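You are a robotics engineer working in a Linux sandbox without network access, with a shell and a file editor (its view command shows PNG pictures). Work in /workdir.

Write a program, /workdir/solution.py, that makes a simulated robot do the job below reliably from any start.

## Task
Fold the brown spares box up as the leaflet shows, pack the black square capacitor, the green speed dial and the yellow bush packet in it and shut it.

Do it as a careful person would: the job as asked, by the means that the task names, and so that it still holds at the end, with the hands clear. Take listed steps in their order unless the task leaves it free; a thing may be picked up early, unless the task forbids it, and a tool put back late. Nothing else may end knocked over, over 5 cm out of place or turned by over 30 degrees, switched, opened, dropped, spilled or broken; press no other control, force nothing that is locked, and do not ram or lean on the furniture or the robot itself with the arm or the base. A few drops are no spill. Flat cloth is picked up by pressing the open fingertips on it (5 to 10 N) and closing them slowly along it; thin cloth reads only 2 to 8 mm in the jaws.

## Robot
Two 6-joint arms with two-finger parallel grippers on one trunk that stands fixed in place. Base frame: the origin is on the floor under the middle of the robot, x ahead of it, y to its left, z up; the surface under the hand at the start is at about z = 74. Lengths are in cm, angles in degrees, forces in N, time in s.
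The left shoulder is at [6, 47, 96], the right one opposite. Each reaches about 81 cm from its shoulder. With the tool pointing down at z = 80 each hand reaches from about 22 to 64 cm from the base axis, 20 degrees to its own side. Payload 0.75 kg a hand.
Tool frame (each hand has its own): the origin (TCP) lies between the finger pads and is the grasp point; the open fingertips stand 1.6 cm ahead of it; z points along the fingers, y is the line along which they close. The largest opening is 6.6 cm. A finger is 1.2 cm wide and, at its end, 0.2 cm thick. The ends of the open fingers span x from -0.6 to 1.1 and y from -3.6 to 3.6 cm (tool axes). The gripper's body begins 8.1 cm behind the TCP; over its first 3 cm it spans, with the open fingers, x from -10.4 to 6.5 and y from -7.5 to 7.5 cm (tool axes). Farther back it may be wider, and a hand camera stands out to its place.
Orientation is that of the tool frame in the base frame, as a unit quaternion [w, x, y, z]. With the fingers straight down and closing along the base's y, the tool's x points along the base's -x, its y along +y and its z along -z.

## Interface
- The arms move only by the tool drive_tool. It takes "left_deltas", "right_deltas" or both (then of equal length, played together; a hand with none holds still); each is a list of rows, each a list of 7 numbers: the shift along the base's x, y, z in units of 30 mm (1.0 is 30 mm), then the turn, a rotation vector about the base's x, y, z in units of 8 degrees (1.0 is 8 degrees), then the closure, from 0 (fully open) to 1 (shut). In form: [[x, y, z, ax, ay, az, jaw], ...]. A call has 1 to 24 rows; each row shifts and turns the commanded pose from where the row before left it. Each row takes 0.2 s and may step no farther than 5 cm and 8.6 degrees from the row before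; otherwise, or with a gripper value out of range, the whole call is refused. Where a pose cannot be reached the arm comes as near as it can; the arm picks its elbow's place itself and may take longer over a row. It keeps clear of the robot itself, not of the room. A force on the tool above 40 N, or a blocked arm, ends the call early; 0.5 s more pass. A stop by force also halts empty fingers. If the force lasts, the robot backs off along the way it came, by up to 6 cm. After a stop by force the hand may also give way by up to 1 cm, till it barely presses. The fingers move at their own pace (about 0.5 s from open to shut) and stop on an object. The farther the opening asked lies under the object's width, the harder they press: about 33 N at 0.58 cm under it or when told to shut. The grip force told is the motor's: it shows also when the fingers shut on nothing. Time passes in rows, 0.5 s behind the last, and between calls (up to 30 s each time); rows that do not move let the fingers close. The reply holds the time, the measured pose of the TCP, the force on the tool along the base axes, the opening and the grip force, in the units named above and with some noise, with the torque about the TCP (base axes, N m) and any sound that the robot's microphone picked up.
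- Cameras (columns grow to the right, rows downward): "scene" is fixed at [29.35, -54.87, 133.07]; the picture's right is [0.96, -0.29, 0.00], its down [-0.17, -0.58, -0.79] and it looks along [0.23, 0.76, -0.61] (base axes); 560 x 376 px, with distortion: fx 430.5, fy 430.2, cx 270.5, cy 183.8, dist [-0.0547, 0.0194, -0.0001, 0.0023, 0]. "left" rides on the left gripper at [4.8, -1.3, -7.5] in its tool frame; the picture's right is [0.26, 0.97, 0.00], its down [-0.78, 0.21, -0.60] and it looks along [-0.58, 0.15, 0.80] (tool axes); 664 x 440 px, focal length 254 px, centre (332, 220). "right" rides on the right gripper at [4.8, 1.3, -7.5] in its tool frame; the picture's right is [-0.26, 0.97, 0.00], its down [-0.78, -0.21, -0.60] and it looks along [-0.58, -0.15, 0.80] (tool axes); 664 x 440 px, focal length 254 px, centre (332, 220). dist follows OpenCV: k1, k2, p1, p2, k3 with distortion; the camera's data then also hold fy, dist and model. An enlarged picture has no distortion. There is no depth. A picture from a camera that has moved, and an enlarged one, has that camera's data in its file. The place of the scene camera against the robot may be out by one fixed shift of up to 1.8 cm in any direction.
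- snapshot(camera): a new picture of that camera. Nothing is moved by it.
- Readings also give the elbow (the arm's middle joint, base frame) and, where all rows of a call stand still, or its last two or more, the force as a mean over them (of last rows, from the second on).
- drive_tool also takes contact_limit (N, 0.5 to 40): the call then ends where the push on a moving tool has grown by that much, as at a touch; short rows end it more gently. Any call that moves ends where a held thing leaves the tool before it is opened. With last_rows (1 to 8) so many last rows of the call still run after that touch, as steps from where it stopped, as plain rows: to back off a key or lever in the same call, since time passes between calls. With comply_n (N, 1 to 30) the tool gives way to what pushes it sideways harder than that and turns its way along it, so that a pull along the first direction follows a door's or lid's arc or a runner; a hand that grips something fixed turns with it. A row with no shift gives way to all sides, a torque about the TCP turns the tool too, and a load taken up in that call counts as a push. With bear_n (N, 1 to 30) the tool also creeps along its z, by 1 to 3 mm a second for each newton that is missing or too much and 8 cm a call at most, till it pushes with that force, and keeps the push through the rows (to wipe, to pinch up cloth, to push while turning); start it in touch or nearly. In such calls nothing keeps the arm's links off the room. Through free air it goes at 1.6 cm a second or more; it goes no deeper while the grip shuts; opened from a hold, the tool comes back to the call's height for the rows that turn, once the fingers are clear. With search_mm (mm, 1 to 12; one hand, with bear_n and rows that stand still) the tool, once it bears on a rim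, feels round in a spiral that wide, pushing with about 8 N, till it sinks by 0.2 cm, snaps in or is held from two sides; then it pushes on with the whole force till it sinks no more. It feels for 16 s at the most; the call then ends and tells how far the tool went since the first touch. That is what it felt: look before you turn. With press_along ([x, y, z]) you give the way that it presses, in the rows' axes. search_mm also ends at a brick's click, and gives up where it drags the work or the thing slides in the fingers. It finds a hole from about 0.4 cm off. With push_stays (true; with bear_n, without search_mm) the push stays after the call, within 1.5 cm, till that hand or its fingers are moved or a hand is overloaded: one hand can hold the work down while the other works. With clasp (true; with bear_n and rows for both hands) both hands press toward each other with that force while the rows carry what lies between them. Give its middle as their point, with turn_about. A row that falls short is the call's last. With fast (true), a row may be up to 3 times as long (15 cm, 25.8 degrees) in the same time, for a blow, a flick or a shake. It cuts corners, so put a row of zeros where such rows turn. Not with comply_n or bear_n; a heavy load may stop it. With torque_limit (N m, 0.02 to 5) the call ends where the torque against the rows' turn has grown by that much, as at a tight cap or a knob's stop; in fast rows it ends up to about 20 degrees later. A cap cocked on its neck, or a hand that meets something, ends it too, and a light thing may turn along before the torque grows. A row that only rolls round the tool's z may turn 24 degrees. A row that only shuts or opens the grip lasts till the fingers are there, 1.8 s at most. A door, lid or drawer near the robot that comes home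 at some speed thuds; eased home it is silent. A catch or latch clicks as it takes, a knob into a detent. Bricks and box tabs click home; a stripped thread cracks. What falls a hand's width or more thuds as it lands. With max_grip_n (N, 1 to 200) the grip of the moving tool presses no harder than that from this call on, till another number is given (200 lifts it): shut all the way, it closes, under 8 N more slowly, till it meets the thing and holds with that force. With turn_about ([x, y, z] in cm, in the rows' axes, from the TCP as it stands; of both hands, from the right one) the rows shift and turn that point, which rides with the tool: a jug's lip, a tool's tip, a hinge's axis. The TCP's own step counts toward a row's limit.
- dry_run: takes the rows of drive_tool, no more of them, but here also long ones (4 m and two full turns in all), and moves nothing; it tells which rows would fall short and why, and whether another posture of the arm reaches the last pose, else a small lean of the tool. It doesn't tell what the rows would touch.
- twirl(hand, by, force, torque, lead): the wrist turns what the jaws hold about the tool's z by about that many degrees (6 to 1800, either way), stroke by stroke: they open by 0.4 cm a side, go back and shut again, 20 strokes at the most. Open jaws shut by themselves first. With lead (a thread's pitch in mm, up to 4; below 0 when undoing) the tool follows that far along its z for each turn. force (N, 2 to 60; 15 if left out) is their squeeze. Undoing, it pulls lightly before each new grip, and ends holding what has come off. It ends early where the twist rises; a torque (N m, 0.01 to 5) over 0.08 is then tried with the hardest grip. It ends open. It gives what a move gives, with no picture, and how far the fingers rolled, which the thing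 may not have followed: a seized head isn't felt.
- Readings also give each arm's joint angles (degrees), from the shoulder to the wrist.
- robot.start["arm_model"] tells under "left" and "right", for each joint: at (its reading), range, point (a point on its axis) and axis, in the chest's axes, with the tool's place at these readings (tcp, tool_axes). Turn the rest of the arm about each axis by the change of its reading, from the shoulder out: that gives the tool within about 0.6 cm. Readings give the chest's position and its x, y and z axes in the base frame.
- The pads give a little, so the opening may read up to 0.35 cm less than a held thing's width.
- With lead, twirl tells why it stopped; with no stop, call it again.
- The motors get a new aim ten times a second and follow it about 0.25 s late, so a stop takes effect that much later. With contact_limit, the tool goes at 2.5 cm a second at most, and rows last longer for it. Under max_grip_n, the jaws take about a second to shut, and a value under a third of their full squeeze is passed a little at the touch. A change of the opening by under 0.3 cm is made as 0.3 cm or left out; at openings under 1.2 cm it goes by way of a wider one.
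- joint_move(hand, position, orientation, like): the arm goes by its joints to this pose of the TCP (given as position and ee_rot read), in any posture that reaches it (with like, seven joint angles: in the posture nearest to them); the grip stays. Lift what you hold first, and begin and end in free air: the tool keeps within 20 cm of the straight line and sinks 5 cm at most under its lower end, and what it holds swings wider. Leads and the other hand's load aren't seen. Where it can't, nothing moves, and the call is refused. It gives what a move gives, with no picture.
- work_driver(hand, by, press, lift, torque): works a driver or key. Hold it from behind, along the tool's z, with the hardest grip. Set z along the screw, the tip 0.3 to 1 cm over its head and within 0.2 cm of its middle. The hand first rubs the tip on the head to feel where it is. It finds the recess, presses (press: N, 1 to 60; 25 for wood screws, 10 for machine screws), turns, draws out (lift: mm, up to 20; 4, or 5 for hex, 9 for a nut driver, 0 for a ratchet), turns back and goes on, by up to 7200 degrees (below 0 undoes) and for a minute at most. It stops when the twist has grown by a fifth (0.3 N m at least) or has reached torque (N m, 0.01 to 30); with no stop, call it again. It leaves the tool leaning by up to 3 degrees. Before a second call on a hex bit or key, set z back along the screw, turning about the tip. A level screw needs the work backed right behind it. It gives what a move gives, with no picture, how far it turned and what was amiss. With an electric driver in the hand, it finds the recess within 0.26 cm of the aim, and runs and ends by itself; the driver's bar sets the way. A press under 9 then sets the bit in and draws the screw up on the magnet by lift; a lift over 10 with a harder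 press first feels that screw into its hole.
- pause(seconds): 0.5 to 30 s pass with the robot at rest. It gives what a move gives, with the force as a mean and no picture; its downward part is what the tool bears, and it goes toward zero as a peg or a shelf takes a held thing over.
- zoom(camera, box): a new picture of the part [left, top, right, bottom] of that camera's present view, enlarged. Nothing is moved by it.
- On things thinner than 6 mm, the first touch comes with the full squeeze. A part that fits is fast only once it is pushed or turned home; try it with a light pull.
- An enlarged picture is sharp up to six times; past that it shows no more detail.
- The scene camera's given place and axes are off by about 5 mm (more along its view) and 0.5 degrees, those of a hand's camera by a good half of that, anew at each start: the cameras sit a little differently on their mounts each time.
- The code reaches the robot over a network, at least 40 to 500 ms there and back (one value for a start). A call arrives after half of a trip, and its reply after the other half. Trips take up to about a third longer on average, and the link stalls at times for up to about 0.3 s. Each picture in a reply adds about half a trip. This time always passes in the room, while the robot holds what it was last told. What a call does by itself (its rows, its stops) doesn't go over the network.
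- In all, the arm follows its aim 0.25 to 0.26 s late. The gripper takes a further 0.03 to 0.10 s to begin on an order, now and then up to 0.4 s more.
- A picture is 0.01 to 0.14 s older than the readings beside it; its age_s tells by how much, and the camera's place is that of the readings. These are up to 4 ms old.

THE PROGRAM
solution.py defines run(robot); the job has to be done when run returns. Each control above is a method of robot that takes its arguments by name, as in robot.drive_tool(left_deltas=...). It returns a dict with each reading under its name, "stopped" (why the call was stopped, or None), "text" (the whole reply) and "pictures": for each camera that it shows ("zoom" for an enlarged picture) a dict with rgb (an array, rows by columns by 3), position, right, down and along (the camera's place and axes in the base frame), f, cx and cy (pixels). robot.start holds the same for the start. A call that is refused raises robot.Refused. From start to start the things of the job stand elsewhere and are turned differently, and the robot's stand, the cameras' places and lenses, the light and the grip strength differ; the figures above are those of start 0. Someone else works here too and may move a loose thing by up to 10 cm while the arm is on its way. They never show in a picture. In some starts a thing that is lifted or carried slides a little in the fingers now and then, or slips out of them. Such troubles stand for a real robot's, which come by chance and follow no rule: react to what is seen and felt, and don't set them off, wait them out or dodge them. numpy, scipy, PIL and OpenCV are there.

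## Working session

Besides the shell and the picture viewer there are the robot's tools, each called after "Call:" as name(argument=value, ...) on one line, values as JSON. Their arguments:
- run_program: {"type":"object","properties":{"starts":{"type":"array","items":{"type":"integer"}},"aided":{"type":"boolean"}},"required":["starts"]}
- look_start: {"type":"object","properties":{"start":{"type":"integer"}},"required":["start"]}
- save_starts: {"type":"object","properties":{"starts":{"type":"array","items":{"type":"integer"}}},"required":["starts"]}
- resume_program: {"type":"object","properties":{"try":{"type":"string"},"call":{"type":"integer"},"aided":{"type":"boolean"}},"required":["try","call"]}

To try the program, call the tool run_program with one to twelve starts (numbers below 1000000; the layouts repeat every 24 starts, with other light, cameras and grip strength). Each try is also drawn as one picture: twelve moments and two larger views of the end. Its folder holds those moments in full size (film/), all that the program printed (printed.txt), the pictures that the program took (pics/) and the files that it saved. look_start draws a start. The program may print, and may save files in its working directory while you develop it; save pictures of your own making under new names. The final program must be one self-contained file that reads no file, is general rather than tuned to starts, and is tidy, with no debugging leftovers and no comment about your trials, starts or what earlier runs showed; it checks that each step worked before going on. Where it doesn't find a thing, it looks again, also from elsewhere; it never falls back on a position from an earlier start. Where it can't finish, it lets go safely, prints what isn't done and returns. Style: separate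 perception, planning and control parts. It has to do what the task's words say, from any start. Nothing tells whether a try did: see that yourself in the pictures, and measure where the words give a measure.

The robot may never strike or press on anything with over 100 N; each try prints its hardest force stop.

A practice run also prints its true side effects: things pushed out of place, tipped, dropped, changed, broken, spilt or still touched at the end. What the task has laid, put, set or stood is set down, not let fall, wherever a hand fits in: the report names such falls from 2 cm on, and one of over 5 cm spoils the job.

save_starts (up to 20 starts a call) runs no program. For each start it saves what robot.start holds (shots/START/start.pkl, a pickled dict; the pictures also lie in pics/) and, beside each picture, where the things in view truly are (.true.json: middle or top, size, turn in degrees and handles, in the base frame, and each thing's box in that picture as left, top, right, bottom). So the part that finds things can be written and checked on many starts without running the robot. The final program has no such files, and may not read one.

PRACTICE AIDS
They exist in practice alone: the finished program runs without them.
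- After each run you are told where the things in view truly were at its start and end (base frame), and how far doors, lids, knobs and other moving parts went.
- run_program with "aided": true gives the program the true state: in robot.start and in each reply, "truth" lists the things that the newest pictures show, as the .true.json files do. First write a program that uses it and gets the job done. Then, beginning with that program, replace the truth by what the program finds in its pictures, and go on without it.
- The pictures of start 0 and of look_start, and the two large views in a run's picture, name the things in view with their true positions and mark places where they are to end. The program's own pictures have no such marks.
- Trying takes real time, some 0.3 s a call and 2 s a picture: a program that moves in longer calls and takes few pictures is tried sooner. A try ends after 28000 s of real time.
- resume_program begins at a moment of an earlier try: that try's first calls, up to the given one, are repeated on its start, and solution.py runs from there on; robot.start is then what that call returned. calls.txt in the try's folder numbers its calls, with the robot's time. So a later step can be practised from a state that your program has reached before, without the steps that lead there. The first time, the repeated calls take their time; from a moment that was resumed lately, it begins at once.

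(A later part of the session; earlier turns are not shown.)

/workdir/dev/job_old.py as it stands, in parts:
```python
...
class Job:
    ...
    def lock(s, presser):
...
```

```bash
cd /workdir/dev; cat dbg.py; cat L M; ./L 6 | cut -c1-220
```

```text
import builtins,pickle,glob,os,time as _time
import job,see,ctl,plan
from job import *
np.set_printoptions(precision=1,suppress=True,linewidth=200)
NAME={'left side':'near side','right side':'far side','left front ear':'near front ear','right front ear':'far front ear','left back ear':'near back ear','right back ear':'far back ear','front wall':'front','wall top':'top','inner wall':'inner','back wall':'back','lid':'lid','lid flap':'flap','left lid wing':'near wing','right lid wing':'far wing'}
short=lambda k:''.join(w[0] for w in k.split()) if ' ' in k else k
_files={}
def log(*a,f='log.txt'):
    for n in {f,'more.txt'}:
        if n not in _files: _files[n]=open(n,'w')
        _files[n].write(' '.join(map(str,a))+'\n'); _files[n].flush()
def more(*a): log(*a,f='more.txt')
def desc(st):
    z=st.axes[:,2]; return f"{st.side[0]} tilt{np.degrees(np.arccos(-z[2])):.0f} az{np.degrees(np.arctan2(z[1],z[0])):.0f} x{st.axes[:,0].round(1)} f{st.finger} e{st.ease:.1f}"
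class Spy:
    def __init__(s,robot):
        s.robot=robot; s.start=robot.start; s.Refused=robot.Refused; s.T={}; s.calls=0; s.time=robot.start['time']; s.shots=[]; s.take(robot.start)
    def take(s,r):
        s.live={t['name']:t for t in r.get('truth',[])}; s.T.update(s.live); s.time=r.get('time',s.time)
    def __getattr__(s,name):
        def call(**k):
            s.calls+=1; r=getattr(s.robot,name)(**k); s.take(r); return r
        return call
    def box(s):
        b=s.T['brown spares box']; box=Box(*b['centre'][:2],b['yaw'],{NAME[n[17:]]:t['now'] for n,t in s.T.items() if n[17:] in NAME}); box.tilt=b['tilt']; return box
class DEyes(Eyes):
    fits=[]
    def take(s,side):
        v=super().take(side); a=s.arms[side]
        v.pack=dict(side=side,png=cv2.imencode('.png',v.rgb)[1],eye=v.eye,axes=v.axes,f=v.focal,c=v.middle,joints=a.joints,opening=a.opening,hue=v.card_hue,call=s.robot.calls)
        return v
    def track(s,views,box,unsure,*a):
        s.last=(views,box,unsure); s.fit=super().track(views,box,unsure,*a); s.fits.append((s.fit,s.last)); return s.fit
    def confirm(s,views,box,unsure):
        s.last=(views,box,unsure); s.fit=super().confirm(views,box,unsure); return s.fit
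class DHands(Hands):
    def note(s,r):
        super().note(r); j=s.job; b=j.box
        ex=[l[:160] for l in r['text'].split('\n') if not l.startswith(('left_','right_','time','chest','truth','stops so','left j','right j'))]
        if ex: log('TXT',r['time'],ex,f='log.txt' if r['stopped'] and 'held thing' not in r['stopped'] or 'heard' in str(ex) else 'more.txt')
    def play(s,rows,**o):
        try: super().play(rows,**o)
        finally:
            b=s.job.box
            more(' ',s.robot.calls,s.robot.time,*[f"{a.side[0]}{b.local(a.tip).round(1)} F{(b.axes.T@a.force).round(0)} w{a.opening:.1f}".replace('. ',' ').replace('  ',' ') for a in rows],f"b{o['bear_n']:.0f}" if 'bear_n' in o else '',s.job.changes())
class DJob(Job):
    assist=False
    def __init__(s,robot):
        JOB[:]=[s]; s.spy=robot=Spy(robot); job.Hands,job.Eyes=DHands,DEyes; super().__init__(robot); s.hands.job=s; s.step=0; s.seen={}; s.told={}; s.aided=bool(robot.T)
        builtins.print=lambda *a,**k:log('PRINT',s.spy.time,*a)
        off=lambda f:abs(float(os.path.basename(f)[:-4])-robot.start['time'])
        if robot.start['time']>1: log('start',robot.start['time'],robot.start['left_position'])
        for f in sorted([f for f in sorted(glob.glob("/workdir/runs/*/ck/*.pkl"))[::-1] if off(f)<0.7],key=lambda f:round(off(f),1)):
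            c=pickle.load(open(f,'rb'))
            if np.allclose(c['at'],robot.start['left_position'],atol=0.08):
                for side,v in c['arms'].items(): vars(s.arms[side]).update(v)
                vars(s.eyes).update(c['eyes']); vars(s).update(c['job']); s.hands.clicks=c['clicks']; robot.T=c['T']|robot.T; robot.calls=c['calls']; log('resumed',f[14:],'step',s.step); s.resumed=True; break
    def checkpoint(s):
        s.hands.wait(0.5); os.makedirs('ck',exist_ok=True)
        pickle.dump(dict(at=s.hands.reply['left_position'],arms={k:dict(vars(a)) for k,a in s.arms.items()},eyes={k:v for k,v in vars(s.eyes).items() if k not in('robot','arms','last','fit')},
            job={k:v for k,v in vars(s).items() if k not in('spy','hands','arms','eyes','seen','told','aided','assist','views')},clicks=s.hands.clicks,T=s.spy.T,calls=s.spy.calls),open(f"ck/{s.spy.time:.1f}.pkl",'wb'))
    def changes(s):
        if not s.aided: return ''
        b=s.spy.box(); now={short(k):f'{v:.0f}'.replace('-0','0') for k,v in b.angles.items()}|{'box':f'({b.origin[0]:.1f},{b.origin[1]:.1f},{b.yaw:.0f})','tilt':str(b.tilt)}|{i.colour:'(%.1f,%.1f,%.1f)t%s'%(*b.local(vec(*t['centre'])),t['tilt']) for i in ITEMS for t in [s.spy.T.get(i.name)] if t and 10<=s.step<=12}
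        o=' '.join(f'{k}={v}' for k,v in now.items() if s.seen.get(k,'0')!=v); s.seen=now; return o
    def report(s,kind):
        views,prior,full=s.eyes.last; unsure=full if kind=='glance' else full[0]; fit=s.eyes.fit; e=fit.box
        if s.aided and kind=='look': s.spy.snapshot(camera='scene')
        t=s.spy.box() if s.aided else e
        if not hasattr(s,'offset'): s.offset=e.origin-t.origin; log('offset',s.offset[:2],*[a.error for a in s.arms.values()])
        t=t.shifted(s.offset)
        os.makedirs('views',exist_ok=True); pickle.dump(dict(kind=kind,views=[v.pack for v in views],prior=prior,unsure=full,truth=t if s.aided else None,est=e,live=list(s.spy.live),T=s.spy.T),open(f'views/{s.spy.calls:04d}.pkl','wb'))
        d=np.r_[e.origin[:2]-t.origin[:2],e.yaw-t.yaw]; o=[]; miss=np.linalg.norm(d[:2])>1.2 or abs(d[2])>4
        for k,v in t.angles.items():
            err=e.angles[k]-v
            if abs(v-s.told.get(k,0))>2.5 or abs(err)>4 or k in unsure: o.append(f'{short(k)}={v:.0f}'+(f'({err:+.0f})' if abs(err)>=2.5 else '')); s.told[k]=v
            miss|=abs(err)>10 and not(s.step==17 and (kind=='glance' and k not in unsure or 'wing' in k))
        if kind=='look': s.checkpoint()
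        log(kind[0].upper(),f'{s.spy.time:.0f}s c{s.spy.calls} q{fit.quality:.2f}/{fit.shown:.0f} ({t.origin[0]:.1f},{t.origin[1]:.1f},{t.yaw:.0f})'+(f'{d.round(1)}' if abs(d[:2]).max()>0.45 or abs(d[2])>1.5 else ''),*o,'MISS'*bool(miss),f='log.txt' if kind=='look' or unsure or miss else 'more.txt')
        if miss and s.assist:
            s.box=Box(*(t if np.linalg.norm(d[:2])>1.2 or abs(d[2])>4 else e).origin[:2],t.yaw,{k:v if abs(e.angles[k]-v)>6 else e.angles[k] for k,v in t.angles.items()})
            if kind=='look': s.checkpoint(); log('  fixed c%d'%s.spy.calls)
    def look(s,*a):
        s.eyes.fits.clear()
        try: super().look(*a)
        finally:
            if s.eyes.fits: s.eyes.fit,s.eyes.last=max(s.eyes.fits,key=lambda f:f[0].quality); s.report('look')
    def glance(s,*a):
        try: super().glance(*a)
        finally: s.report('glance')
    def travel(s,*st):
        more('travel',*map(desc,st)); super().travel(*st)
    def go(s,last=99):
        try:
            if s.__dict__.pop('resumed',0) and 10<=s.step<=12: s.look()
            for s.step in range(s.step,min(last+1,18)):
                more('STEP',s.step); s.ensure(s.tasks()[s.step-1]) if s.step else s.find_box()
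            log('END',s.spy.time)
        except Trouble as t: log('FAIL step',s.step,s.spy.time,t)
_find=job.find_item
def find(views,item,box,middle,reach):
    e=_find(views,item,box,middle,reach); j=JOB[0]; t=j.spy.T.get(item.name); o=None
    if e is not None:
        o=str(e.place[:2])
        if t: o+=str(np.r_[e.place[:2]-t['centre'][:2]-j.offset[:2]+(turn(UP,t['yaw'])@X*0.4*(item.colour=='black'))[:2],(e.yaw-t['yaw']+90)%180-90])
    if len(views)==1:
        os.makedirs('close',exist_ok=True); pickle.dump(dict(views=[views[0].pack],est=box,item=item,T=j.spy.T,offset=j.offset),open(f'close/{j.spy.calls:04d}.pkl','wb'))
    log('  item',item.colour,o,f='log.txt' if len(views)==1 else 'more.txt'); return e
job.find_item=find; JOB=[]
for n in ('drag','fold','fold_ear','nudge','pull','roll','carry','pack','lift_lid','shut','press_lid'):
    if hasattr(Skills,n):
        def f(s,*a,n=n): log('>',n,*[getattr(x,'name',x) for x in a if type(x)!=tuple]); return getattr(Skills,n)(s,*a)
        setattr(DJob,n,f)
#!/bin/bash
# L [n] [width]: logs of the last n runs, one paragraph each
cd /workdir; for d in $(ls -d runs/*|tail -${1:-1}); do echo "## $d"; cut -c1-${2:-200} $d/log.txt | sed -z 's/\(> [^\n]*\)\n/\1 /g'; grep -A40 Traceback $d/printed.txt | tail -5; done
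#!/bin/bash
# M run from to : per-call log
awk -v a=$2 -v b=$3 '$1+0>=a && $1+0<=b' /workdir/runs/$1*/more.txt | sed -e 's/^ *//' -e 's/\[ */[/g' -e 's/\.\? *\]/]/g' -e 's/  */ /g' -e 's/^\([0-9]*\) [0-9.]* /\1 /' | cut -c1-${4:-120}
## runs/083_start24
offset [-1.2  0. ] [-0.4  0.1  0.1  0.7  2.8  0.7] [ 1.2  0.6 -0.1 -1.9  1.  -2.4]
L 33s c23 q0.98/260 (35.9,3.4,-4) 
> fold far side 152 10 > drag L 62s c41 q0.98/262 (34.9,9.2,0) 
G 110s c75 q0.93/63 (35.0,9.7,1) fs=8 
G 140s c94 q0.93/63 (34.9,10.0,3) fs=37(-13) MISS
L 174s c107 q0.97/248 (34.9,10.2,4) fs=87 ffe=-12(+15) fbe=-12 MISS
> fold inner G 177s c110 q0.93/108 (34.9,10.2,4) ffe=-12(+15) MISS
G 190s c119 q0.86/52 (34.9,10.0,4) ffe=-12(+15) MISS
G 218s c138 q0.76/60 (35.3,10.0,5) inner=30(-27) ffe=-12(+15) MISS
G 253s c161 q0.83/65 (35.4,9.8,5) front=16(-16) inner=30(+21) fs=80(+7) ffe=-14(+17) MISS
L 261s c167 q0.90/256 (35.3,9.9,5) front=16(-16) inner=30(+14) ffe=-13(+16) MISS
> fold near side 152 10 > drag G 265s c170 q0.82/100 (35.3,9.9,5) front=16(-16) inner=30(+14) ffe=-13(+16) MISS
L 296s c187 q0.90/242 (41.7,2.7,1) front=15(-14) inner=30(+13) ffe=-13(+16) MISS
G 303s c191 q0.87/102 (41.7,2.7,1) front=15(-14) inner=30(+13) ffe=-13(+16) MISS
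G 315s c200 q0.92/82 (42.0,2.8,1) front=15(-14) inner=30(+13) ffe=-13(+16) MISS
G 348s c221 q0.72/80 (42.3,2.7,2) front=13(-12) inner=30(+13) ns=35(+7) ffe=-12(+15) MISS
L 384s c234 q0.93/268 (42.2,2.7,2) front=11(-11) inner=30(+13) ns=88 nfe=-19(+7) nbe=-19 ffe=-12(+15) MISS
> fold_ear far front ear 140 G 388s c237 q0.83/89 (42.2,2.7,2) front=11(-11) inner=30(+13) nfe=-19(+7) ffe=-12(+15) MISS
G 401s c246 q0.86/59 (42.2,2.7,2) front=11(-11) inner=30(+13) nfe=-19(+7) ffe=-12(+15) MISS
L 442s c268 q0.93/275 (41.5,2.4,-3) front=9(-9) inner=30(+13) nfe=-19(+7) fs=87 ffe=-10 MISS
> fold_ear far front ear 150 G 449s c272 q0.78/103 (41.5,2.4,-3) front=9(-9) inner=30(+13) nfe=-19(+7) MISS
G 460s c279 q0.88/64 (41.6,2.3,-3) front=10(-10) inner=30(+13) nfe=-19(+7) MISS
L 505s c302 q0.94/285 (40.8,1.9,-8) front=10(-9) inner=30(+13) nfe=-19(+6) ffe=-10 MISS
> fold_ear far front ear 160 G 509s c305 q0.85/105 (40.8,1.9,-8) front=10(-9) inner=30(+13) nfe=-19(+6) MISS
G 521s c313 q0.92/75 (41.0,1.7,-8) front=10(-10) inner=30(+13) nfe=-19(+6) MISS
L 563s c334 q0.91/266 (40.0,1.0,-16) front=9(-9) inner=29(+14) nfe=-19(+6) ffe=-10 MISS
> fold_ear far front ear 170 > drag G 568s c337 q0.91/73 (40.0,1.0,-16) front=9(-9) inner=29(+14) nfe=-19(+6) MISS
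L 596s c354 q0.93/275 (40.1,2.0,-7) front=10(-10) inner=29(+14) nfe=-19(+6) MISS
G 600s c357 q0.85/105 (40.1,2.0,-7) front=10(-10) inner=29(+14) nfe=-19(+6) MISS
G 612s c365 q0.92/71 (40.3,1.8,-7)[0.5 0.  0.1] front=10(-10) inner=29(+14) nfe=-19(+6) MISS
L 656s c387 q0.88/279 (39.2,1.1,-16) front=11(-11) inner=29(+14) ns=88(+5) nfe=-19(+6) ffe=-11(+102) MISS
> fold_ear near front ear 132 > drag G 660s c390 q0.80/81 (39.2,1.1,-16) front=11(-11) inner=29(+14) ns=88(+5) nfe=-19(+6) ffe=-11(+102) MISS
L 687s c407 q0.91/273 (40.0,1.8,-6) front=11(-12) inner=29(+14) nfe=-19(+6) ffe=-11(+102) MISS
G 691s c410 q0.80/119 (40.0,1.8,-6) front=11(-12) inner=29(+14) nfe=-19(+6) ffe=-11(+102) MISS
G 703s c419 q0.73/54 (40.1,1.7,-6) front=11(-12) inner=29(+14) nfe=-19(+6) ffe=-11(+102) MISS
L 741s c438 q0.95/273 (40.8,1.9,-3) front=2 inner=29(+14) nfe=-0(+100) ffe=-11(+103) MISS
> fold_ear far back ear 133 G 744s c441 q0.91/92 (40.8,1.9,-3) inner=29(+14) nfe=-0(+100) ffe=-11(+103) MISS
G 759s c451 q0.89/48 (40.8,1.9,-3) inner=29(+14) nfe=-8(+107) ffe=-11(+103) MISS
L 796s c470 q0.94/266 (40.6,1.7,-3) front=6(-7) inner=29(+14) nfe=-8(+107) fs=79 ffe=-11(+103) fbe=87 MISS
> fold_ear near back ear 131 G 800s c473 q0.92/102 (40.6,1.7,-3) front=6(-7) inner=29(+14) nfe=-8(+107) ffe=-11(+103) MISS
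G 814s c483 q0.87/58 (40.7,1.8,-3) front=0 inner=29(+14) nfe=-8(+107) ffe=-11(+103) MISS
L 854s c504 q0.95/243 (41.7,0.9,-3) front=6(-6) inner=29(+14) ns=76(+3) nfe=-8(+107) nbe=91 ffe=-11(+104) MISS
> nudge far side 97 G 858s c507 q0.79/84 (41.7,0.9,-3) front=6(-6) inner=29(+14) nfe=-8(+107) ffe=-11(+104) MISS
G 869s c515 q0.78/41 (41.8,1.1,-3) front=7(-7) inner=29(+14) nfe=-8(+107) ffe=-11(+104) MISS
L 889s c528 q0.94/249 (41.5,1.3,-1) front=7(-6) inner=29(+14) nfe=-8(+107) fs=87 ffe=-11(+104) MISS
> nudge near side 97 G 897s c532 q0.84/72 (41.5,1.3,-1) front=7(-6) inner=29(+14) nfe=-8(+107) ffe=-11(+104) MISS
G 910s c542 q0.75/46 (41.7,1.5,-1) front=7(-6) inner=29(+14) nfe=-8(+107) ffe=-11(+104) MISS
L 934s c556 q0.96/252 (41.7,1.5,-1) front=7(-6) inner=29(+13) ns=89 nfe=-8(+108) ffe=-11(+104) MISS
> pull G 941s c560 q0.86/47 (41.7,1.5,-1) front=7(-6) inner=29(+13) nfe=-8(+108) ffe=-11(+104) MISS
G 953s c569 q0.70/26 (41.9,1.3,-1) front=7(-6) inner=29(+13) nfe=-8(+108) ffe=-11(+104) MISS
TXT 985.4 ['stopped in row 2 (left hand): the force on the tool passed its limit at 40 N (the readings are from after the stop); the commanded pose is now the measured one']
PRINT 985.4 While trying to fold the front: stopped in row 2 (left hand): the force on the tool passed its limit at 40 N (the readings are from after the stop); the commanded pose is now the measured 
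L 1006s c596 q0.94/236 (42.0,4.1,-1) front=44(+6) inner=27(-11) ns=75(+3) nfe=-16(+115) fs=72 ffe=-13(+106) MISS
> nudge far side 97 G 1013s c600 q0.84/90 (42.0,4.1,-1) front=44(+6) inner=27(-11) nfe=-16(+115) ffe=-13(+106) MISS
G 1027s c610 q0.75/44 (42.0,4.2,-1) front=43(+8) inner=27(-11) nfe=-15(+115) ffe=-13(+106) MISS
L 1051s c625 q0.88/233 (41.9,4.4,0) front=39(+11) inner=27(-12) nfe=-15(+114) fs=81 ffe=-18(+111) MISS
> nudge far side 103 G 1057s c629 q0.84/70 (41.9,4.4,0) front=39(+11) inner=27(-12) nfe=-15(+114) ffe=-18(+111) MISS
G 1070s c638 q0.81/21 (42.0,4.6,0) front=39(+11) inner=27(-12) nfe=-15(+114) ffe=-18(+111) MISS
L 1093s c652 q0.89/232 (41.6,5.2,3) front=37(+13) inner=27(-12) nfe=-14(+113) ffe=-18(+111) MISS
> nudge near side 97 G 1097s c655 q0.87/80 (41.6,5.2,3) front=37(+13) inner=27(-12) nfe=-14(+113) ffe=-18(+111) MISS
G 1111s c665 q0.83/40 (41.8,5.3,4) front=37(+13) inner=27(-12) nfe=-14(+113) ffe=-18(+111) MISS
L 1131s c678 q0.89/256 (41.8,5.3,4) front=37(+13) inner=27(-13) ns=84(+3) nfe=-20(+119) ffe=-18(+111) MISS
> roll G 1134s c681 q0.60/69 (41.8,5.3,4) front=37(+13) inner=27(-13) nfe=-20(+119) ffe=-18(+111) MISS
G 1147s c690 q0.46/47 (41.9,5.1,4) front=37(+13) inner=27(-13) nfe=-20(+119) ffe=-18(+111) MISS
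TXT 1166.3 ['stopped in row 5 (right hand): the force on the tool passed its limit at 40 N (the readings are from after the stop); the commanded pose is now the measured one']
< truncated lines 186-295 >
...8 While trying to fold the far side: stopped in row 15 (left hand): the force on the tool passed its limit at 42 N (the readings are from after the stop); the commanded pose is now the measu
L 295s c174 q0.98/223 (33.7,10.3,16) fs=69 ffe=-1 fbe=-1 
> fold far side 167 10 > drag TXT 311.9 ['stopped in row 10 (left hand): the force on the tool passed its limit at 40 N (the readings are from after the stop); the commanded pose is now the measured one']
PRINT 311.9 While trying to fold the far side: stopped in row 10 (left hand): the force on the tool passed its limit at 40 N (the readings are from after the stop); the commanded pose is now the measu
L 332s c198 q0.98/229 (33.8,9.9,14) fs=69 ffe=-1 fbe=-1 
FAIL step 1 331.5 could not fold the far side
## runs/083_start31
offset [-0.9  0.2] [ 0.1  0.3 -0.1 -0.1  2.2 -0.8] [-0.1  0.2  0.1  1.3  1.3 -2.8]
L 44s c25 q0.95/259 (39.0,9.0,38) 
> fold far side 152 10 > drag L 79s c46 q0.98/258 (35.8,9.2,17) 
> drag L 110s c65 q0.98/249 (34.7,9.2,4) 
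G 159s c96 q0.93/66 (34.9,10.0,6) fs=4(-4) 
G 196s c116 q0.93/67 (34.9,10.0,6) fs=27 
L 235s c129 q0.98/284 (35.1,10.3,7) fs=88 ffe=-16 fbe=-16 
> fold inner G 278s c159 q0.93/78 (35.4,10.2,8) inner=34(-7) 
L 287s c165 q0.97/270 (35.3,10.2,8) inner=34(-5) 
> fold near side 152 10 > drag L 323s c185 q0.98/247 (42.1,3.0,4) inner=34(-6) 
G 373s c216 q0.82/77 (42.5,3.0,4) inner=34(-5) ns=40(+5) 
L 410s c229 q0.96/285 (42.6,3.1,4) inner=34(-6) ns=88 nfe=-18 nbe=-18 
> fold_ear far front ear 140 > drag L 442s c249 q0.98/273 (40.8,2.0,2) inner=34(-7) 
L 500s c281 q0.98/273 (40.8,1.9,2) inner=34(-8) fs=78 ffe=87 
> fold_ear near front ear 132 L 553s c310 q0.98/302 (41.4,1.6,1) inner=34(-8) ns=78(+4) nfe=90 
> fold_ear far back ear 133 L 608s c341 q0.97/284 (41.3,1.6,1) inner=34(-8) fbe=86 
> fold_ear near back ear 131 L 663s c371 q0.98/273 (41.3,1.5,1) inner=34(-9) nbe=88 
> nudge far side 97 L 702s c395 q0.98/274 (41.1,1.7,3) inner=34(-9) ns=80(+4) fs=88(+3) 
> pull L 775s c433 q0.96/235 (41.4,1.4,2) front=46(-4) inner=32(-5) 
> nudge near side 97 L 818s c460 q0.97/221 (41.3,1.3,2) front=45(-5) inner=32(-5) ns=89(+3) 
> roll TXT 874.4 ['stopped in row 2 (left hand): the force on the tool passed its limit at 40 N (the readings are from after the stop); the commanded pose is now the measured one']
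PRINT 874.4 While trying to lock the front wall: stopped in row 2 (left hand): the force on the tool passed its limit at 40 N (the readings are from after the stop); the commanded pose is now the meas
L 897s c507 q0.98/242 (41.0,0.3,3) front=52(+3) top=33(+12) inner=76(-8) MISS
> roll G 905s c511 q0.94/83 (41.0,0.3,3) top=33(+12) inner=76(-8) MISS
G 918s c520 q0.89/49 (41.2,0.1,3) top=33(+12) inner=76(-8) MISS
TXT 995.7 ['stopped in row 6 (left hand): the force on the tool passed its limit at 40 N (the readings are from after the stop); the commanded pose is now the measured one']
PRINT 995.7 While trying to lock the front wall: stopped in row 6 (left hand): the force on the tool passed its limit at 40 N (the readings are from after the stop); the commanded pose is now the meas
L 1027s c574 q0.84/243 (43.5,-2.4,1) front=52(-3) top=33(+18) inner=76(-14) ns=89(+5) nbe=76(+11) MISS
> roll > drag G 1032s c577 q0.62/61 (43.5,-2.4,1) top=33(+18) inner=76(-14) ns=89(+5) nbe=76(+11) MISS
L 1060s c592 q0.97/239 (40.6,1.7,0) top=33(+18) inner=76(-13) nbe=76(+10) fw=8(-8) MISS
G 1063s c595 q0.90/74 (40.6,1.7,0) top=33(+18) inner=76(-13) nbe=76(+10) fw=8(-8) MISS
G 1075s c603 q0.80/37 (40.8,1.6,0) top=33(+18) inner=76(-13) nbe=76(+10) fw=8(-8) MISS
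L 1175s c653 q0.97/258 (40.2,0.9,1) front=52 top=32(+19) inner=76(-11) nbe=76(+10) fw=8(-8) MISS
> nudge far side 97 G 1180s c656 q0.61/71 (40.2,0.9,1) top=32(+19) inner=76(-11) nbe=76(+10) fw=8(-8) MISS
G 1192s c665 q0.39/33 (40.3,1.0,1) top=32(+19) inner=76(-11) nbe=76(+10) fw=8(-8) MISS
PRINT 1192.5 While trying to lock the front wall: the box has moved
L 1212s c676 q0.97/263 (40.1,0.8,1) front=52 top=32(+19) inner=76(-11) nbe=76(+10) fw=8(-8) MISS
FAIL step 9 1212.5 could not lock the front wall
## runs/083_start33
offset [-0.1 -0.1] [ 1.4  0.3  0.1 -2.6 -1.3  1.4] [-0.3  0.1 -0.2  0.6  1.4 -4.4]
L 35s c25 q0.98/274 (40.9,11.4,18) 
> fold far side 152 10 > drag L 68s c47 q0.98/266 (35.7,9.4,5) 
G 105s c77 q0.92/61 (36.2,10.2,6) fs=10 
G 131s c96 q0.93/62 (36.2,10.3,6) fs=34(-7) 
L 163s c109 q0.98/256 (36.3,10.7,7) fs=86 ffe=-10(+7) fbe=-10(+3) 
> fold inner G 199s c140 q0.93/73 (36.7,10.5,9) inner=48(-6) ffe=-10(+7) 
L 206s c146 q0.98/252 (36.7,10.4,9) inner=48(-4) ffe=-10(+7) 
> fold near side 152 10 > drag TXT 220.1 ['stopped in row 3 (left hand): the force on the tool passed its limit at 60 N (the readings are from after the stop); the commanded pose is now the measured one']
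PRINT 220.1 While trying to fold the near side: stopped in row 3 (left hand): the force on the tool passed its limit at 60 N (the readings are from after the stop); the commanded pose is now the measu
L 238s c171 q0.97/275 (36.9,10.4,9) inner=48(-4) ns=0 nfe=0(+3) nbe=0 ffe=-10(+7) 
> fold near side 157 10 > drag L 268s c191 q0.98/245 (41.9,3.0,3) inner=48(-5) ffe=-10(+7) 
G 314s c225 q0.91/76 (42.5,3.1,4) inner=48(-5) ns=38 ffe=-10(+7) 
L 347s c238 q0.96/278 (42.5,3.1,4) inner=48(-5) ns=90(+4) nfe=-25 nbe=-25 ffe=-10(+7) 
> fold_ear far front ear 140 L 398s c271 q0.96/287 (42.5,3.1,4) inner=48(-5) fs=72 ffe=86 
> fold_ear near front ear 132 L 444s c301 q0.96/300 (43.1,2.9,3) inner=48(-5) ns=80(+4) nfe=89 
> fold_ear far back ear 133 L 493s c334 q0.97/296 (43.2,2.9,3) inner=48(-5) ns=80(+4) fs=78 fbe=86 
> fold_ear near back ear 131 L 540s c363 q0.97/275 (43.2,2.9,3) inner=48(-5) ns=81(+4) nbe=89 
> nudge far side 97 L 572s c388 q0.97/263 (42.8,3.0,5) inner=48(-6) ns=81(+5) fs=86 
> pull L 633s c425 q0.97/241 (43.4,2.6,5) front=48(+3) inner=35(-6) ns=81(+4) 
> nudge far side 97 L 664s c449 q0.97/243 (43.2,2.6,6) inner=35(-6) ns=81(+5) 
> nudge near side 97 L 698s c475 q0.96/249 (43.2,2.5,6) inner=35(-6) ns=91(+4) 
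> roll TXT 764.3 ['heard: click, click']
L 786s c530 q0.97/246 (43.2,1.6,8) front=90(+3) top=80(-4) inner=100(-3) nbe=77(+14) ffe=90 MISS
> carry G 791s c532 q0.89/40 (43.2,1.6,8) nbe=77(+14) MISS
L 810s c543 q0.98/233 (35.3,-3.4,0) nbe=77(+14) MISS
> pack black square capacitor   item black [58.  25.3][ 0.5 -0.3 -0.1]
L 846s c566 q0.94/239 (35.3,-3.4,0) nbe=77(+13) MISS
> pack black square capacitor   item black [55.8 31.5][ 0.5 -0.3  0.6]
G 876s c585 q0.81/36 (35.3,-3.4,0) nbe=77(+13) MISS
L 892s c597 q0.95/235 (35.3,-3.5,0) nbe=77(+13) MISS
> pack green speed dial   item green [62.  13.3][ 0.2 -0.2 -4. ]
G 916s c612 q0.85/34 (35.3,-3.5,0) nbe=77(+13) MISS
L 931s c624 q0.96/235 (35.4,-3.6,0) nbe=77(+13) MISS
> pack yellow bush packet   item yellow [59.8 -6.5][ 0.1 -0.1  0.5]
G 955s c640 q0.93/67 (35.4,-3.6,0) nbe=77(+13) MISS
L 970s c653 q0.97/239 (35.4,-3.6,0) nbe=77(+12) MISS
> fold far wing 170 4 > carry G 975s c655 q0.89/40 (35.4,-3.6,0) nbe=77(+12) MISS
L 993s c666 q0.94/225 (40.1,-4.7,2) top=76 inner=103(-4) nbe=77(+12) MISS
G 998s c669 q0.94/102 (40.1,-4.7,2) inner=103(-4) nbe=77(+12) MISS
G 1008s c678 q0.88/58 (40.1,-4.5,2) inner=103(-4) nbe=77(+12) MISS
G 1033s c695 q0.91/61 (40.8,-4.1,4)[-0.5 -0.1 -2.6] inner=103(-4) nbe=77(+12) fw=6(-6) MISS
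G 1062s c713 q0.86/60 (41.1,-3.8,6)[-0.5 -0.1 -4.1] inner=103(-4) nbe=77(+12) fw=33(-24) MISS
G 1088s c728 q0.88/61 (41.2,-3.8,6)[-0.5 -0.  -3.8] inner=103(-4) nbe=77(+12) fw=33(-24) MISS
L 1101s c735 q0.95/237 (41.2,-4.1,6) inner=103(-4) nbe=77(+12) fw=33(-15) MISS
> fold far wing 170 8 G 1106s c738 q0.93/100 (41.2,-4.1,6) inner=103(-4) nbe=77(+12) fw=33(-15) MISS
G 1117s c748 q0.90/55 (41.3,-3.9,6) inner=103(-4) nbe=77(+12) fw=33(-15) MISS
L 1148s c762 q0.97/254 (41.7,-3.5,7) inner=103(-5) nbe=77(+12) fw=103 MISS
> fold near wing 170 4 G 1155s c766 q0.93/72 (41.7,-3.5,7) inner=103(-5) nbe=77(+12) MISS
G 1165s c775 q0.90/47 (41.7,-3.5,7) inner=103(-5) nbe=77(+12) MISS
G 1194s c796 q0.89/66 (42.0,-3.4,7) inner=103(-5) nbe=77(+12) nw=34(+5) MISS
L 1227s c812 q0.95/252 (41.9,-3.7,7) inner=103(-5) nbe=77(+12) nw=99 MISS
> fold flap 128 G 1229s c815 q0.94/126 (41.9,-3.7,7) inner=103(-5) nbe=77(+12) MISS
G 1240s c825 q0.93/70 (41.9,-3.4,6) inner=103(-5) nbe=77(+12) MISS
G 1265s c844 q0.93/72 (41.7,-3.4,5) inner=103(-5) flap=25 nbe=77(+12) MISS
L 1284s c856 q0.96/273 (41.6,-3.5,6) inner=103(-4) flap=67(+3) nbe=77(+12) MISS
> lift_lid G 1288s c859 q0.81/126 (41.6,-3.5,6) inner=103(-4) nbe=77(+12) MISS
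G 1297s c867 q0.66/37 (41.7,-3.4,6) inner=103(-4) nbe=77(+12) MISS
L 1336s c885 q0.96/218 (42.0,-2.8,6) inner=103(-4) back=19(+5) lid=8(-8) flap=68(+7) ns=91(+4) nbe=86 
> shut G 1382s c918 q0.85/72 (41.7,-3.2,6) inner=103(-4) back=90 lid=54 flap=68(+7) nbe=90 fbe=90(-4) 
> press_lid L 1428s c946 q0.86/173 (41.4,-4.5,7) inner=103(-4) back=87 lid=82 flap=93 
> press_lid L 1457s c958 q0.86/190 (41.4,-4.5,7) inner=103(-4) back=90 lid=84 flap=95(-11) fs=89 fbe=89(-4) MISS
> press_lid L 1489s c972 q0.81/176 (41.4,-4.5,7) inner=103(-4) back=88 lid=93(-6) flap=87(+12) fbe=89(-4) MISS
> press_lid L 1520s c986 q0.89/194 (41.4,-4.5,7) inner=103(-4) back=88 lid=94 flap=85(+5) fs=90(+5) fbe=89(-4) 
END 1519.5
## runs/083_start43
offset [ 0.2 -0.1] [ 0.5  0.6 -0.2  0.2 -1.9  0.7] [ 0.6  0.1 -0.  -1.8 -0.8  0.3]
L 51s c25 q0.98/267 (42.5,6.0,-6) 
> fold far side 152 10 > drag L 95s c47 q0.98/240 (35.0,9.1,-2) 
G 146s c78 q0.93/63 (35.0,9.6,0) fs=8(-8) 
G 181s c97 q0.93/63 (35.0,9.7,0) fs=31(-7) 
L 220s c111 q0.98/259 (35.1,9.8,0) fs=87 ffe=-13 fbe=-13 
> fold inner G 277s c147 q0.94/80 (35.4,9.6,1) inner=28(-4) 
L 287s c153 q0.98/246 (35.4,9.6,1) inner=28(-4) 
> fold near side 152 10 > drag L 340s c179 q0.98/273 (42.2,2.9,2) 
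G 400s c213 q0.93/83 (42.8,3.0,3) ns=38(+4) 
L 440s c226 q0.98/275 (42.8,3.0,3) ns=89 nfe=-20 nbe=-20(+3) 
> fold_ear far front ear 140 L 501s c256 q0.97/272 (42.9,3.0,2) fs=76 ffe=86 
> fold_ear near front ear 132 L 563s c286 q0.97/302 (43.2,2.8,2) ns=79(+4) nfe=90 
> fold_ear far back ear 133 L 624s c317 q0.97/287 (43.2,2.8,2) ns=79(+4) fs=80 fbe=86 
> fold_ear near back ear 131 L 687s c349 q0.98/273 (43.5,3.0,3) nbe=89(+3) 
> nudge far side 97 L 730s c374 q0.98/274 (43.4,3.0,3) ns=79(+5) fs=88 
> pull L 800s c411 q0.98/267 (43.8,2.5,3) front=46 inner=27(-4) ns=79(+4) 
> nudge far side 97 L 844s c437 q0.98/269 (43.6,2.8,5) inner=27(-5) ns=79(+4) 
> nudge near side 97 L 893s c465 q0.98/251 (43.7,3.0,5) inner=27(-5) ns=90(+3) 
> roll TXT 972.9 ['heard: click, click']
L 994s c517 q0.97/239 (43.9,2.4,6) front=90 top=79(-31) inner=100(+23) ffe=90 MISS
> carry G 1000s c519 q0.90/53 (43.9,2.4,6) top=79(-31) inner=100(+23) MISS
L 1026s c531 q0.96/250 (35.0,-3.1,0) top=77(-29) inner=102(+20) MISS
> pack black square capacitor   item black [62.3 16.3][ 0.8 -0.7 -2.2]
G 1054s c547 q0.56/30 (35.0,-3.1,0) top=77(-29) inner=102(+20) MISS
L 1079s c561 q0.97/251 (35.0,-3.0,0) top=77(-29) inner=102(+20) MISS
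> pack green speed dial   item green [ 55.7 -13.3][ 0.1 -0.1  1. ]
G 1106s c575 q0.87/46 (35.0,-3.0,0) top=77(-29) inner=102(+20) MISS
L 1128s c588 q0.97/256 (35.0,-3.0,0) top=77(-29) inner=102(+21) MISS
> pack yellow bush packet   item yellow [62.6  8.2][-0.  -0.2 -0.8]
L 1166s c608 q0.97/254 (35.0,-3.0,0) top=77(-29) inner=102(+20) MISS
> pack yellow bush packet   item yellow [62.6  8.2][-0.  -0.1 -1.2]
G 1195s c624 q0.91/83 (35.0,-3.0,0) top=77(-29) inner=102(+20) MISS
L 1219s c638 q0.97/237 (34.9,-3.3,1) top=77(-29) inner=102(+21) MISS
> fold far wing 170 4 > carry G 1225s c640 q0.70/28 (34.9,-3.3,1) top=77(-29) inner=102(+21) MISS
L 1251s c653 q0.93/222 (39.7,-4.3,2) top=76(-27) inner=103(+19) MISS
G 1256s c656 q0.92/100 (39.7,-4.3,2) top=76(-27) inner=103(+19) MISS
G 1271s c665 q0.84/59 (39.8,-4.0,2) top=76(-27) inner=103(+19) MISS
G 1305s c683 q0.93/62 (40.0,-3.9,3)[-0.1 -0.1 -2. ] top=76(-27) inner=103(+19) fw=10(-7) MISS
G 1349s c705 q0.92/59 (40.2,-3.8,3) top=76(-27) inner=103(+19) fw=53(+7) MISS
L 1384s c718 q0.93/251 (40.3,-3.8,3) top=76(-27) inner=103(+19) fw=101 MISS
> fold near wing 170 4 G 1389s c721 q0.92/61 (40.3,-3.8,3) top=76(-27) inner=103(+19) MISS
G 1403s c730 q0.90/44 (40.4,-3.6,3) top=76(-27) inner=103(+19) MISS
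G 1438s c749 q0.59/74 (41.2,-3.8,3)[-1.   0.1 -0.3] top=76(-27) inner=104(+19) nw=10(+16) MISS
L 1474s c762 q0.94/248 (41.2,-3.7,4) top=76(-27) inner=104(+19) nw=10(+4) MISS
> fold near wing 170 8 G 1481s c766 q0.91/65 (41.2,-3.7,4) top=76(-27) inner=104(+19) MISS
G 1496s c775 q0.90/46 (41.2,-3.6,3) top=76(-27) inner=104(+19) MISS
G 1531s c794 q0.91/63 (41.3,-3.5,3) top=76(-27) inner=104(+19) nw=35 MISS
L 1570s c807 q0.92/270 (41.1,-4.0,4) top=76(-27) inner=104(+20) ns=90(+4) nw=102 MISS
> fold flap 128 G 1573s c810 q0.90/87 (41.1,-4.0,4) top=76(-27) inner=104(+20) ns=90(+4) MISS
G 1590s c820 q0.87/55 (41.1,-3.7,4) top=76(-27) inner=104(+20) ns=90(+4) MISS
G 1623s c839 q0.91/69 (41.1,-3.5,4) top=76(-27) inner=104(+20) flap=0 ns=90(+4) MISS
G 1658s c859 q0.89/72 (41.1,-3.5,4) top=76(-27) inner=104(+20) flap=0 ns=90(+4) MISS
G 1688s c876 q0.86/73 (41.0,-3.6,3) top=76(-27) inner=104(+20) flap=0(+3) ns=90(+4) MISS
L 1701s c883 q0.95/270 (41.0,-3.6,3) top=76(-27) inner=104(+19) flap=0(+3) MISS
> fold flap 134 G 1705s c886 q0.91/89 (41.0,-3.6,3) top=76(-27) inner=104(+19) MISS
G 1723s c897 q0.91/52 (41.1,-3.3,3) top=76(-27) inner=104(+19) MISS
G 1755s c916 q0.88/69 (40.9,-3.3,2) top=75(-27) inner=104(+19) flap=34 MISS
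L 1781s c928 q0.93/262 (40.9,-3.6,3) top=75(-27) inner=104(+19) flap=70 MISS
> lift_lid G 1786s c931 q0.92/118 (40.9,-3.6,3) top=75(-27) inner=104(+19) MISS
G 1799s c939 q0.83/35 (40.9,-3.5,3) top=75(-27) inner=104(+19) MISS
L 1847s c957 q0.97/230 (41.1,-2.9,3) top=75(-27) inner=104(+19) back=23 MISS
> shut G 1904s c989 q0.81/67 (40.9,-3.1,3) top=75(-27) inner=104(+19) back=90 lid=59 fbe=90(-4) 
> press_lid L 1966s c1017 q0.77/190 (40.7,-3.9,4)[ 0.3 -2.1 -0.3] top=75(-27) inner=104(+19) back=50(-7) lid=52 flap=49(-9) ns=91(-9) fbe=86 MISS
> shut G 1971s c1020 q0.51/86 (40.7,-3.9,4)[ 0.1 -1.9  0.1] top=75(-27) inner=104(+19) back=50(-7) flap=49(-9) ns=91(-9) MISS
G 1984s c1028 q0.64/41 (40.8,-3.9,4)[ 0.4 -2.  -0.1] top=75(-27) inner=104(+19) back=50(-7) flap=49(-9) ns=92(-9) MISS
G 2008s c1042 q0.40/72 (39.7,-8.7,10)[ 1.6  2.7 -5.7] top=75(-27) inner=104(+19) back=82(+8) lid=59 flap=49(-9) ns=91(-9) MISS
PRINT 2008.2 While trying to shut the lid: the box has moved
L 2022s c1049 q0.94/155 (38.8,-10.1,17) top=75(-27) inner=104(+18) back=52(-5) lid=54(+6) flap=49(-11) fs=89(+5) MISS
> shut > carry L 2044s c1062 q0.97/195 (39.9,-4.7,1) top=74(-26) inner=105(+17) back=51(-4) lid=53(+6) flap=49(-9) ns=91(-8) MISS
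G 2086s c1087 q0.51/77 (40.0,-4.6,1) top=74(-26) inner=105(+17) back=84(+6) lid=65(-7) flap=49(-9) ns=91(-8) fbe=89(-3) 
> press_lid L 2154s c1118 q0.92/251 (40.1,-4.5,1) top=74(-26) inner=105(+17) back=88 lid=95(-3) flap=85(+16) fs=90(+5) MISS
END 2153.6
```

```bash
cd /workdir/dev
cat > S <<'EOF'
#!/bin/bash
# S run [width]: only look lines / stops of one run
cd /workdir; for d in runs/$1*; do echo "## $d"; grep -v '^G\|^PRINT.*stopped in' $d/log.txt | sed -e 's/the force on the tool passed its limit at//; s/(the readings are.*//' | cut -c1-${2:-150} | sed -z 's/\(> [^\n]*\)\n/\1 /g'; grep -A40 Traceback $d/printed.txt | tail -5; done
EOF
chmod +x S; ./S 083_start25; cat /workdir/runs/083_start26/log.txt | cut -c1-130 | grep -v PRINT
```

```text
## runs/083_start25
offset [-0.  -0.4] [-0.6  0.1  0.2  3.3 -1.4  0. ] [ 0.   0.3  0.4 -0.9 -0.8 -1.2]
L 32s c22 q0.98/276 (38.6,16.1,21) 
> fold far side 152 10 > drag L 63s c42 q0.98/258 (34.9,9.7,2) 
L 161s c107 q0.98/256 (35.0,10.7,5) fs=86 ffe=-11 fbe=-11(+4) 
> fold inner L 208s c146 q0.98/258 (35.4,10.2,6) inner=30(-6) 
> fold near side 152 10 > drag L 240s c167 q0.98/244 (41.8,2.9,3) inner=30(-6) 
L 319s c214 q0.96/273 (42.5,3.1,2) inner=30(-6) ns=89(+5) nfe=-22 nbe=-22 
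> fold_ear far front ear 140 L 368s c244 q0.96/278 (42.5,3.1,2) inner=30(-6) ns=89(+5) fs=76 ffe=82 
> fold_ear near front ear 132 L 415s c274 q0.97/299 (42.9,2.9,2) inner=30(-5) ns=80(+5) nfe=89 
> fold_ear far back ear 133 L 461s c303 q0.98/290 (42.9,2.9,2) inner=30(-5) ns=80(+5) fs=79 fbe=86 
> fold_ear near back ear 131 L 508s c332 q0.98/266 (42.9,2.8,2) inner=30(-5) ns=81(+5) nbe=89 
> nudge far side 97 L 540s c356 q0.98/257 (42.6,3.0,4) inner=30(-5) ns=81(+5) fs=87 
> pull L 604s c394 q0.97/237 (43.0,2.6,3) front=44(+6) inner=30(-10) ns=81(+5) fs=84 
> nudge far side 97 L 636s c418 q0.97/254 (42.8,2.6,4) front=43(+6) inner=30(-9) fs=87 
> nudge near side 97 L 669s c444 q0.97/248 (42.8,2.6,4) front=43(+5) inner=30(-9) ns=90(+4) 
> roll L 780s c513 q0.96/252 (43.9,1.3,3) front=52 top=33(+21) inner=72(-16) ns=88(+5) fbe=69(+16) MISS
> nudge far side 97 L 810s c537 q0.97/261 (43.8,1.4,4) top=33(+21) inner=72(-15) ns=88(+5) fbe=69(+17) MISS
> roll L 913s c602 q0.97/259 (44.0,-0.4,5) front=52 top=33(+21) inner=72(-13) ns=90(+5) fs=90(-4) fbe=70(+16) MISS
> nudge far side 97 > drag L 940s c621 q0.93/251 (41.5,1.5,3) top=33(+21) inner=72(-13) fbe=70(+16) MISS
L 970s c645 q0.97/259 (41.3,1.7,5) top=33(+21) inner=72(-13) ns=90(+5) fbe=70(+16) MISS
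> roll TXT 1033.8 ['heard: click, click']
TXT 1039.0 ['stopped in row 4 (left hand):  40 N 
PRINT 1047.8 The right hand did not come free: the right hand cannot reach [36.5  0.5 81.3]
TXT 1049.7 ['stopped in row 6 (right hand):  71 N 
L 1073s c703 q0.21/253 (39.4,17.5,163)[  -0.5  -17.7 -184.3] front=32(+54) top=24(+58) inner=66(+33) ns=90(-30) nbe=77(+11) fs=85(-25) fbe=70(+16) MIS
FAIL step 9 1073.3 the box is not to be seen
offset [-0.3 -0. ] [ 0.7  0.2  0.1 -1.3  0.1 -2.3] [ 1.8  0.7 -0.3 -3.5 -1.4 -1.9]
L 41s c23 q0.92/214 (35.5,4.2,31) 
> fold far side 152 10
> drag
L 75s c42 q0.98/258 (34.8,9.0,7) 
G 122s c71 q0.92/61 (35.0,9.7,8) fs=4 
G 160s c91 q0.88/61 (35.0,9.7,8) fs=69(-69) MISS
TXT 193.7 ['stopped in row 3 (left hand): the arm was blocked (hand on something outside); the commanded pose is now the measured 
L 215s c124 q0.98/207 (32.8,11.0,21) fs=69 ffe=-1(+4) fbe=-1 
> fold far side 157 10
> drag
TXT 233.6 ['stopped in row 10 (left hand): the force on the tool passed its limit at 43 N (the readings are from after the stop); 
L 254s c148 q0.98/221 (33.1,10.6,19) fs=69 ffe=-1 fbe=-1 
> fold far side 162 10
> drag
TXT 274.8 ['stopped in row 15 (left hand): the force on the tool passed its limit at 42 N (the readings are from after the stop); 
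L 295s c174 q0.98/223 (33.7,10.3,16) fs=69 ffe=-1 fbe=-1 
> fold far side 167 10
> drag
TXT 311.9 ['stopped in row 10 (left hand): the force on the tool passed its limit at 40 N (the readings are from after the stop); 
L 332s c198 q0.98/229 (33.8,9.9,14) fs=69 ffe=-1 fbe=-1 
FAIL step 1 331.5 could not fold the far side
```

```bash
cd /workdir/dev; ./M 083_start26 71 91 110; echo; grep -n travel /workdir/runs/083_start26/more.txt | sed -n 14,22p | cut -c1-150; ./M 083_start26 125 148 130
```

```text
72 l[14 -2.3 8.5] F[-6 6 -1] w6.6 box=(35.4,9.7,8)
73 l[14.6 -2 1.9] F[1 -1 2] w6.6 
74 l[14.6 -2 1] F[2 -1 0] w6.6 
75 l[14.6 -2 -0.1] F[0 -0 4] w6.6 b3 
76 l[14.6 -2 -0.2] F[1 -1 6] w6.6 b3 
77 l[14.3 -1.8 -0.1] F[8 -6 1] w6.6 b2 
78 l[14.3 -1.8 -0.1] F[9 -5 4] w6.6 b2 
79 l[13.8 -1.9 -0.1] F[5 0 5] w6.6 b2 
80 l[13.5 -2 -0.1] F[14 1 2] w6.6 b2 
81 l[13.3 -1.6 -0.1] F[17 -0 -1] w6.6 b12 box=(35.2,9.8,9)
82 l[13.2 -1.5 0.5] F[19 -1 -2] w6.6 b12 fs=11 box=(35.2,9.9,10)
83 l[13.1 -1.5 1] F[15 1 -3] w6.6 b12 fs=16
84 l[12.9 -1.6 1.6] F[18 2 -1] w6.6 b12 fs=23 box=(35.2,9.9,9)
85 l[11.8 -2.6 2.7] F[15 2 3] w6.6 b12 fs=45 box=(35.3,9.8,9)
86 l[10.6 -2.6 3.7] F[13 1 8] w6.6 b12 fs=62
87 l[6.2 -4.1 2.3] F[10 -7 1] w6.6 b12 fs=135 ffe=-1 fbe=-1 box=(35.3,9.7,8)
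88 l[12.7 -3.8 2.3] F[-5 6 2] w6.6 fs=69
89 l[12.9 -4 9.3] F[1 1 -3] w6.6 
90 l[1.5 8.1 19.6] F[3 -3 -1] w6.6 

121:travel l tilt30 az-117 x[-1.   0.2  0.1] f0 e3.9 r tilt21 az81 x[-0.9 -0.4 -0.2] f0 e2.6
126:travel r tilt15 az57 x[-0.5 -0.8 -0.3] f0 e1.8 l tilt30 az-76 x[-0.2  0.8 -0.5] f0 e1.4
147:travel l tilt28 az-119 x[-0.9  0.3  0.1] f0 e3.8 r tilt22 az83 x[-0.9 -0.3 -0.2] f0 e2.6
152:travel r tilt15 az57 x[-0.5 -0.8 -0.3] f0 e1.8 l tilt30 az-75 x[-0.2  0.8 -0.5] f0 e1.6
175:travel l tilt28 az-119 x[-0.9  0.3  0.1] f0 e3.8 r tilt22 az83 x[-0.9 -0.3 -0.2] f0 e2.7
180:travel r tilt15 az56 x[-0.5 -0.8 -0.3] f0 e1.8 l tilt30 az-79 x[-0.8  0.5 -0.4] f0 e1.5
201:travel l tilt28 az-119 x[-0.9  0.3  0.1] f0 e3.8 r tilt22 az83 x[-0.9 -0.3 -0.2] f0 e2.9
125 r[-0.3 -11.9 9.4] F[-0 0 0] w0.0 l[3.5 19.2 9.5] F[3 -1 -1] w0.0 
128 r[-0.2 -11.5 2.1] F[1 -0 2] w0.0 l[4 19.2 1.8] F[-1 -1 1] w0.0 
129 r[-0.3 -11.6 1.1] F[0 1 1] w0.0 l[4 19.1 0.9] F[-2 2 2] w0.0 
130 r[-0.3 -11.6 -0] F[-1 -1 4] w0.0 l[4.1 19.1 0.5] F[-3 4 7] w0.0 b3 box=(33.1,10.9,21)
131 r[-0.3 -11.6 -0] F[-0 -1 7] w0.0 l[4.1 19 0.5] F[-2 2 4] w0.0 b3 
132 r[-0.3 -11.6 -0] F[-1 -2 11] w0.0 l[4.1 18.9 0.5] F[1 -0 4] w0.0 
133 l[4.1 19 0.5] F[-2 -1 6] w0.0 
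134 r[-0.3 -11.6 -0] F[3 -0 13] w0.0 l[4.1 19 0.5] F[-0 0 9] w0.0 
135 r[-0.6 -11.9 0] F[-3 -2 4] w0.0 l[6.6 18 0.5] F[2 -1 0] w0.0 b14 box=(33.4,10.7,19)
136 l[-0.1 19 0.5] F[2 -1 0] w0.0 
137 l[-0.3 19.1 1.8] F[2 -0 -3] w0.0 
138 l[-0.8 21 5.3] F[3 -2 -3] w0.0 
139 l[-0.9 21.1 8.9] F[0 -0 -3] w0.0 
140 r[3.9 -11.5 0] F[-0 -1 1] w0.0 
141 r[3.7 -11.9 0.5] F[2 2 -3] w0.0 box=(33.4,10.6,19)
142 r[3.4 -12.2 4.8] F[3 5 -3] w0.0 
143 r[3.3 -12.2 8.9] F[0 0 -3] w0.0 
144 l[0.6 16.6 28.9] F[-0 -1 -2] w6.6 r[-7.2 -7.2 29.4] F[0 1 -3] w6.6 
```

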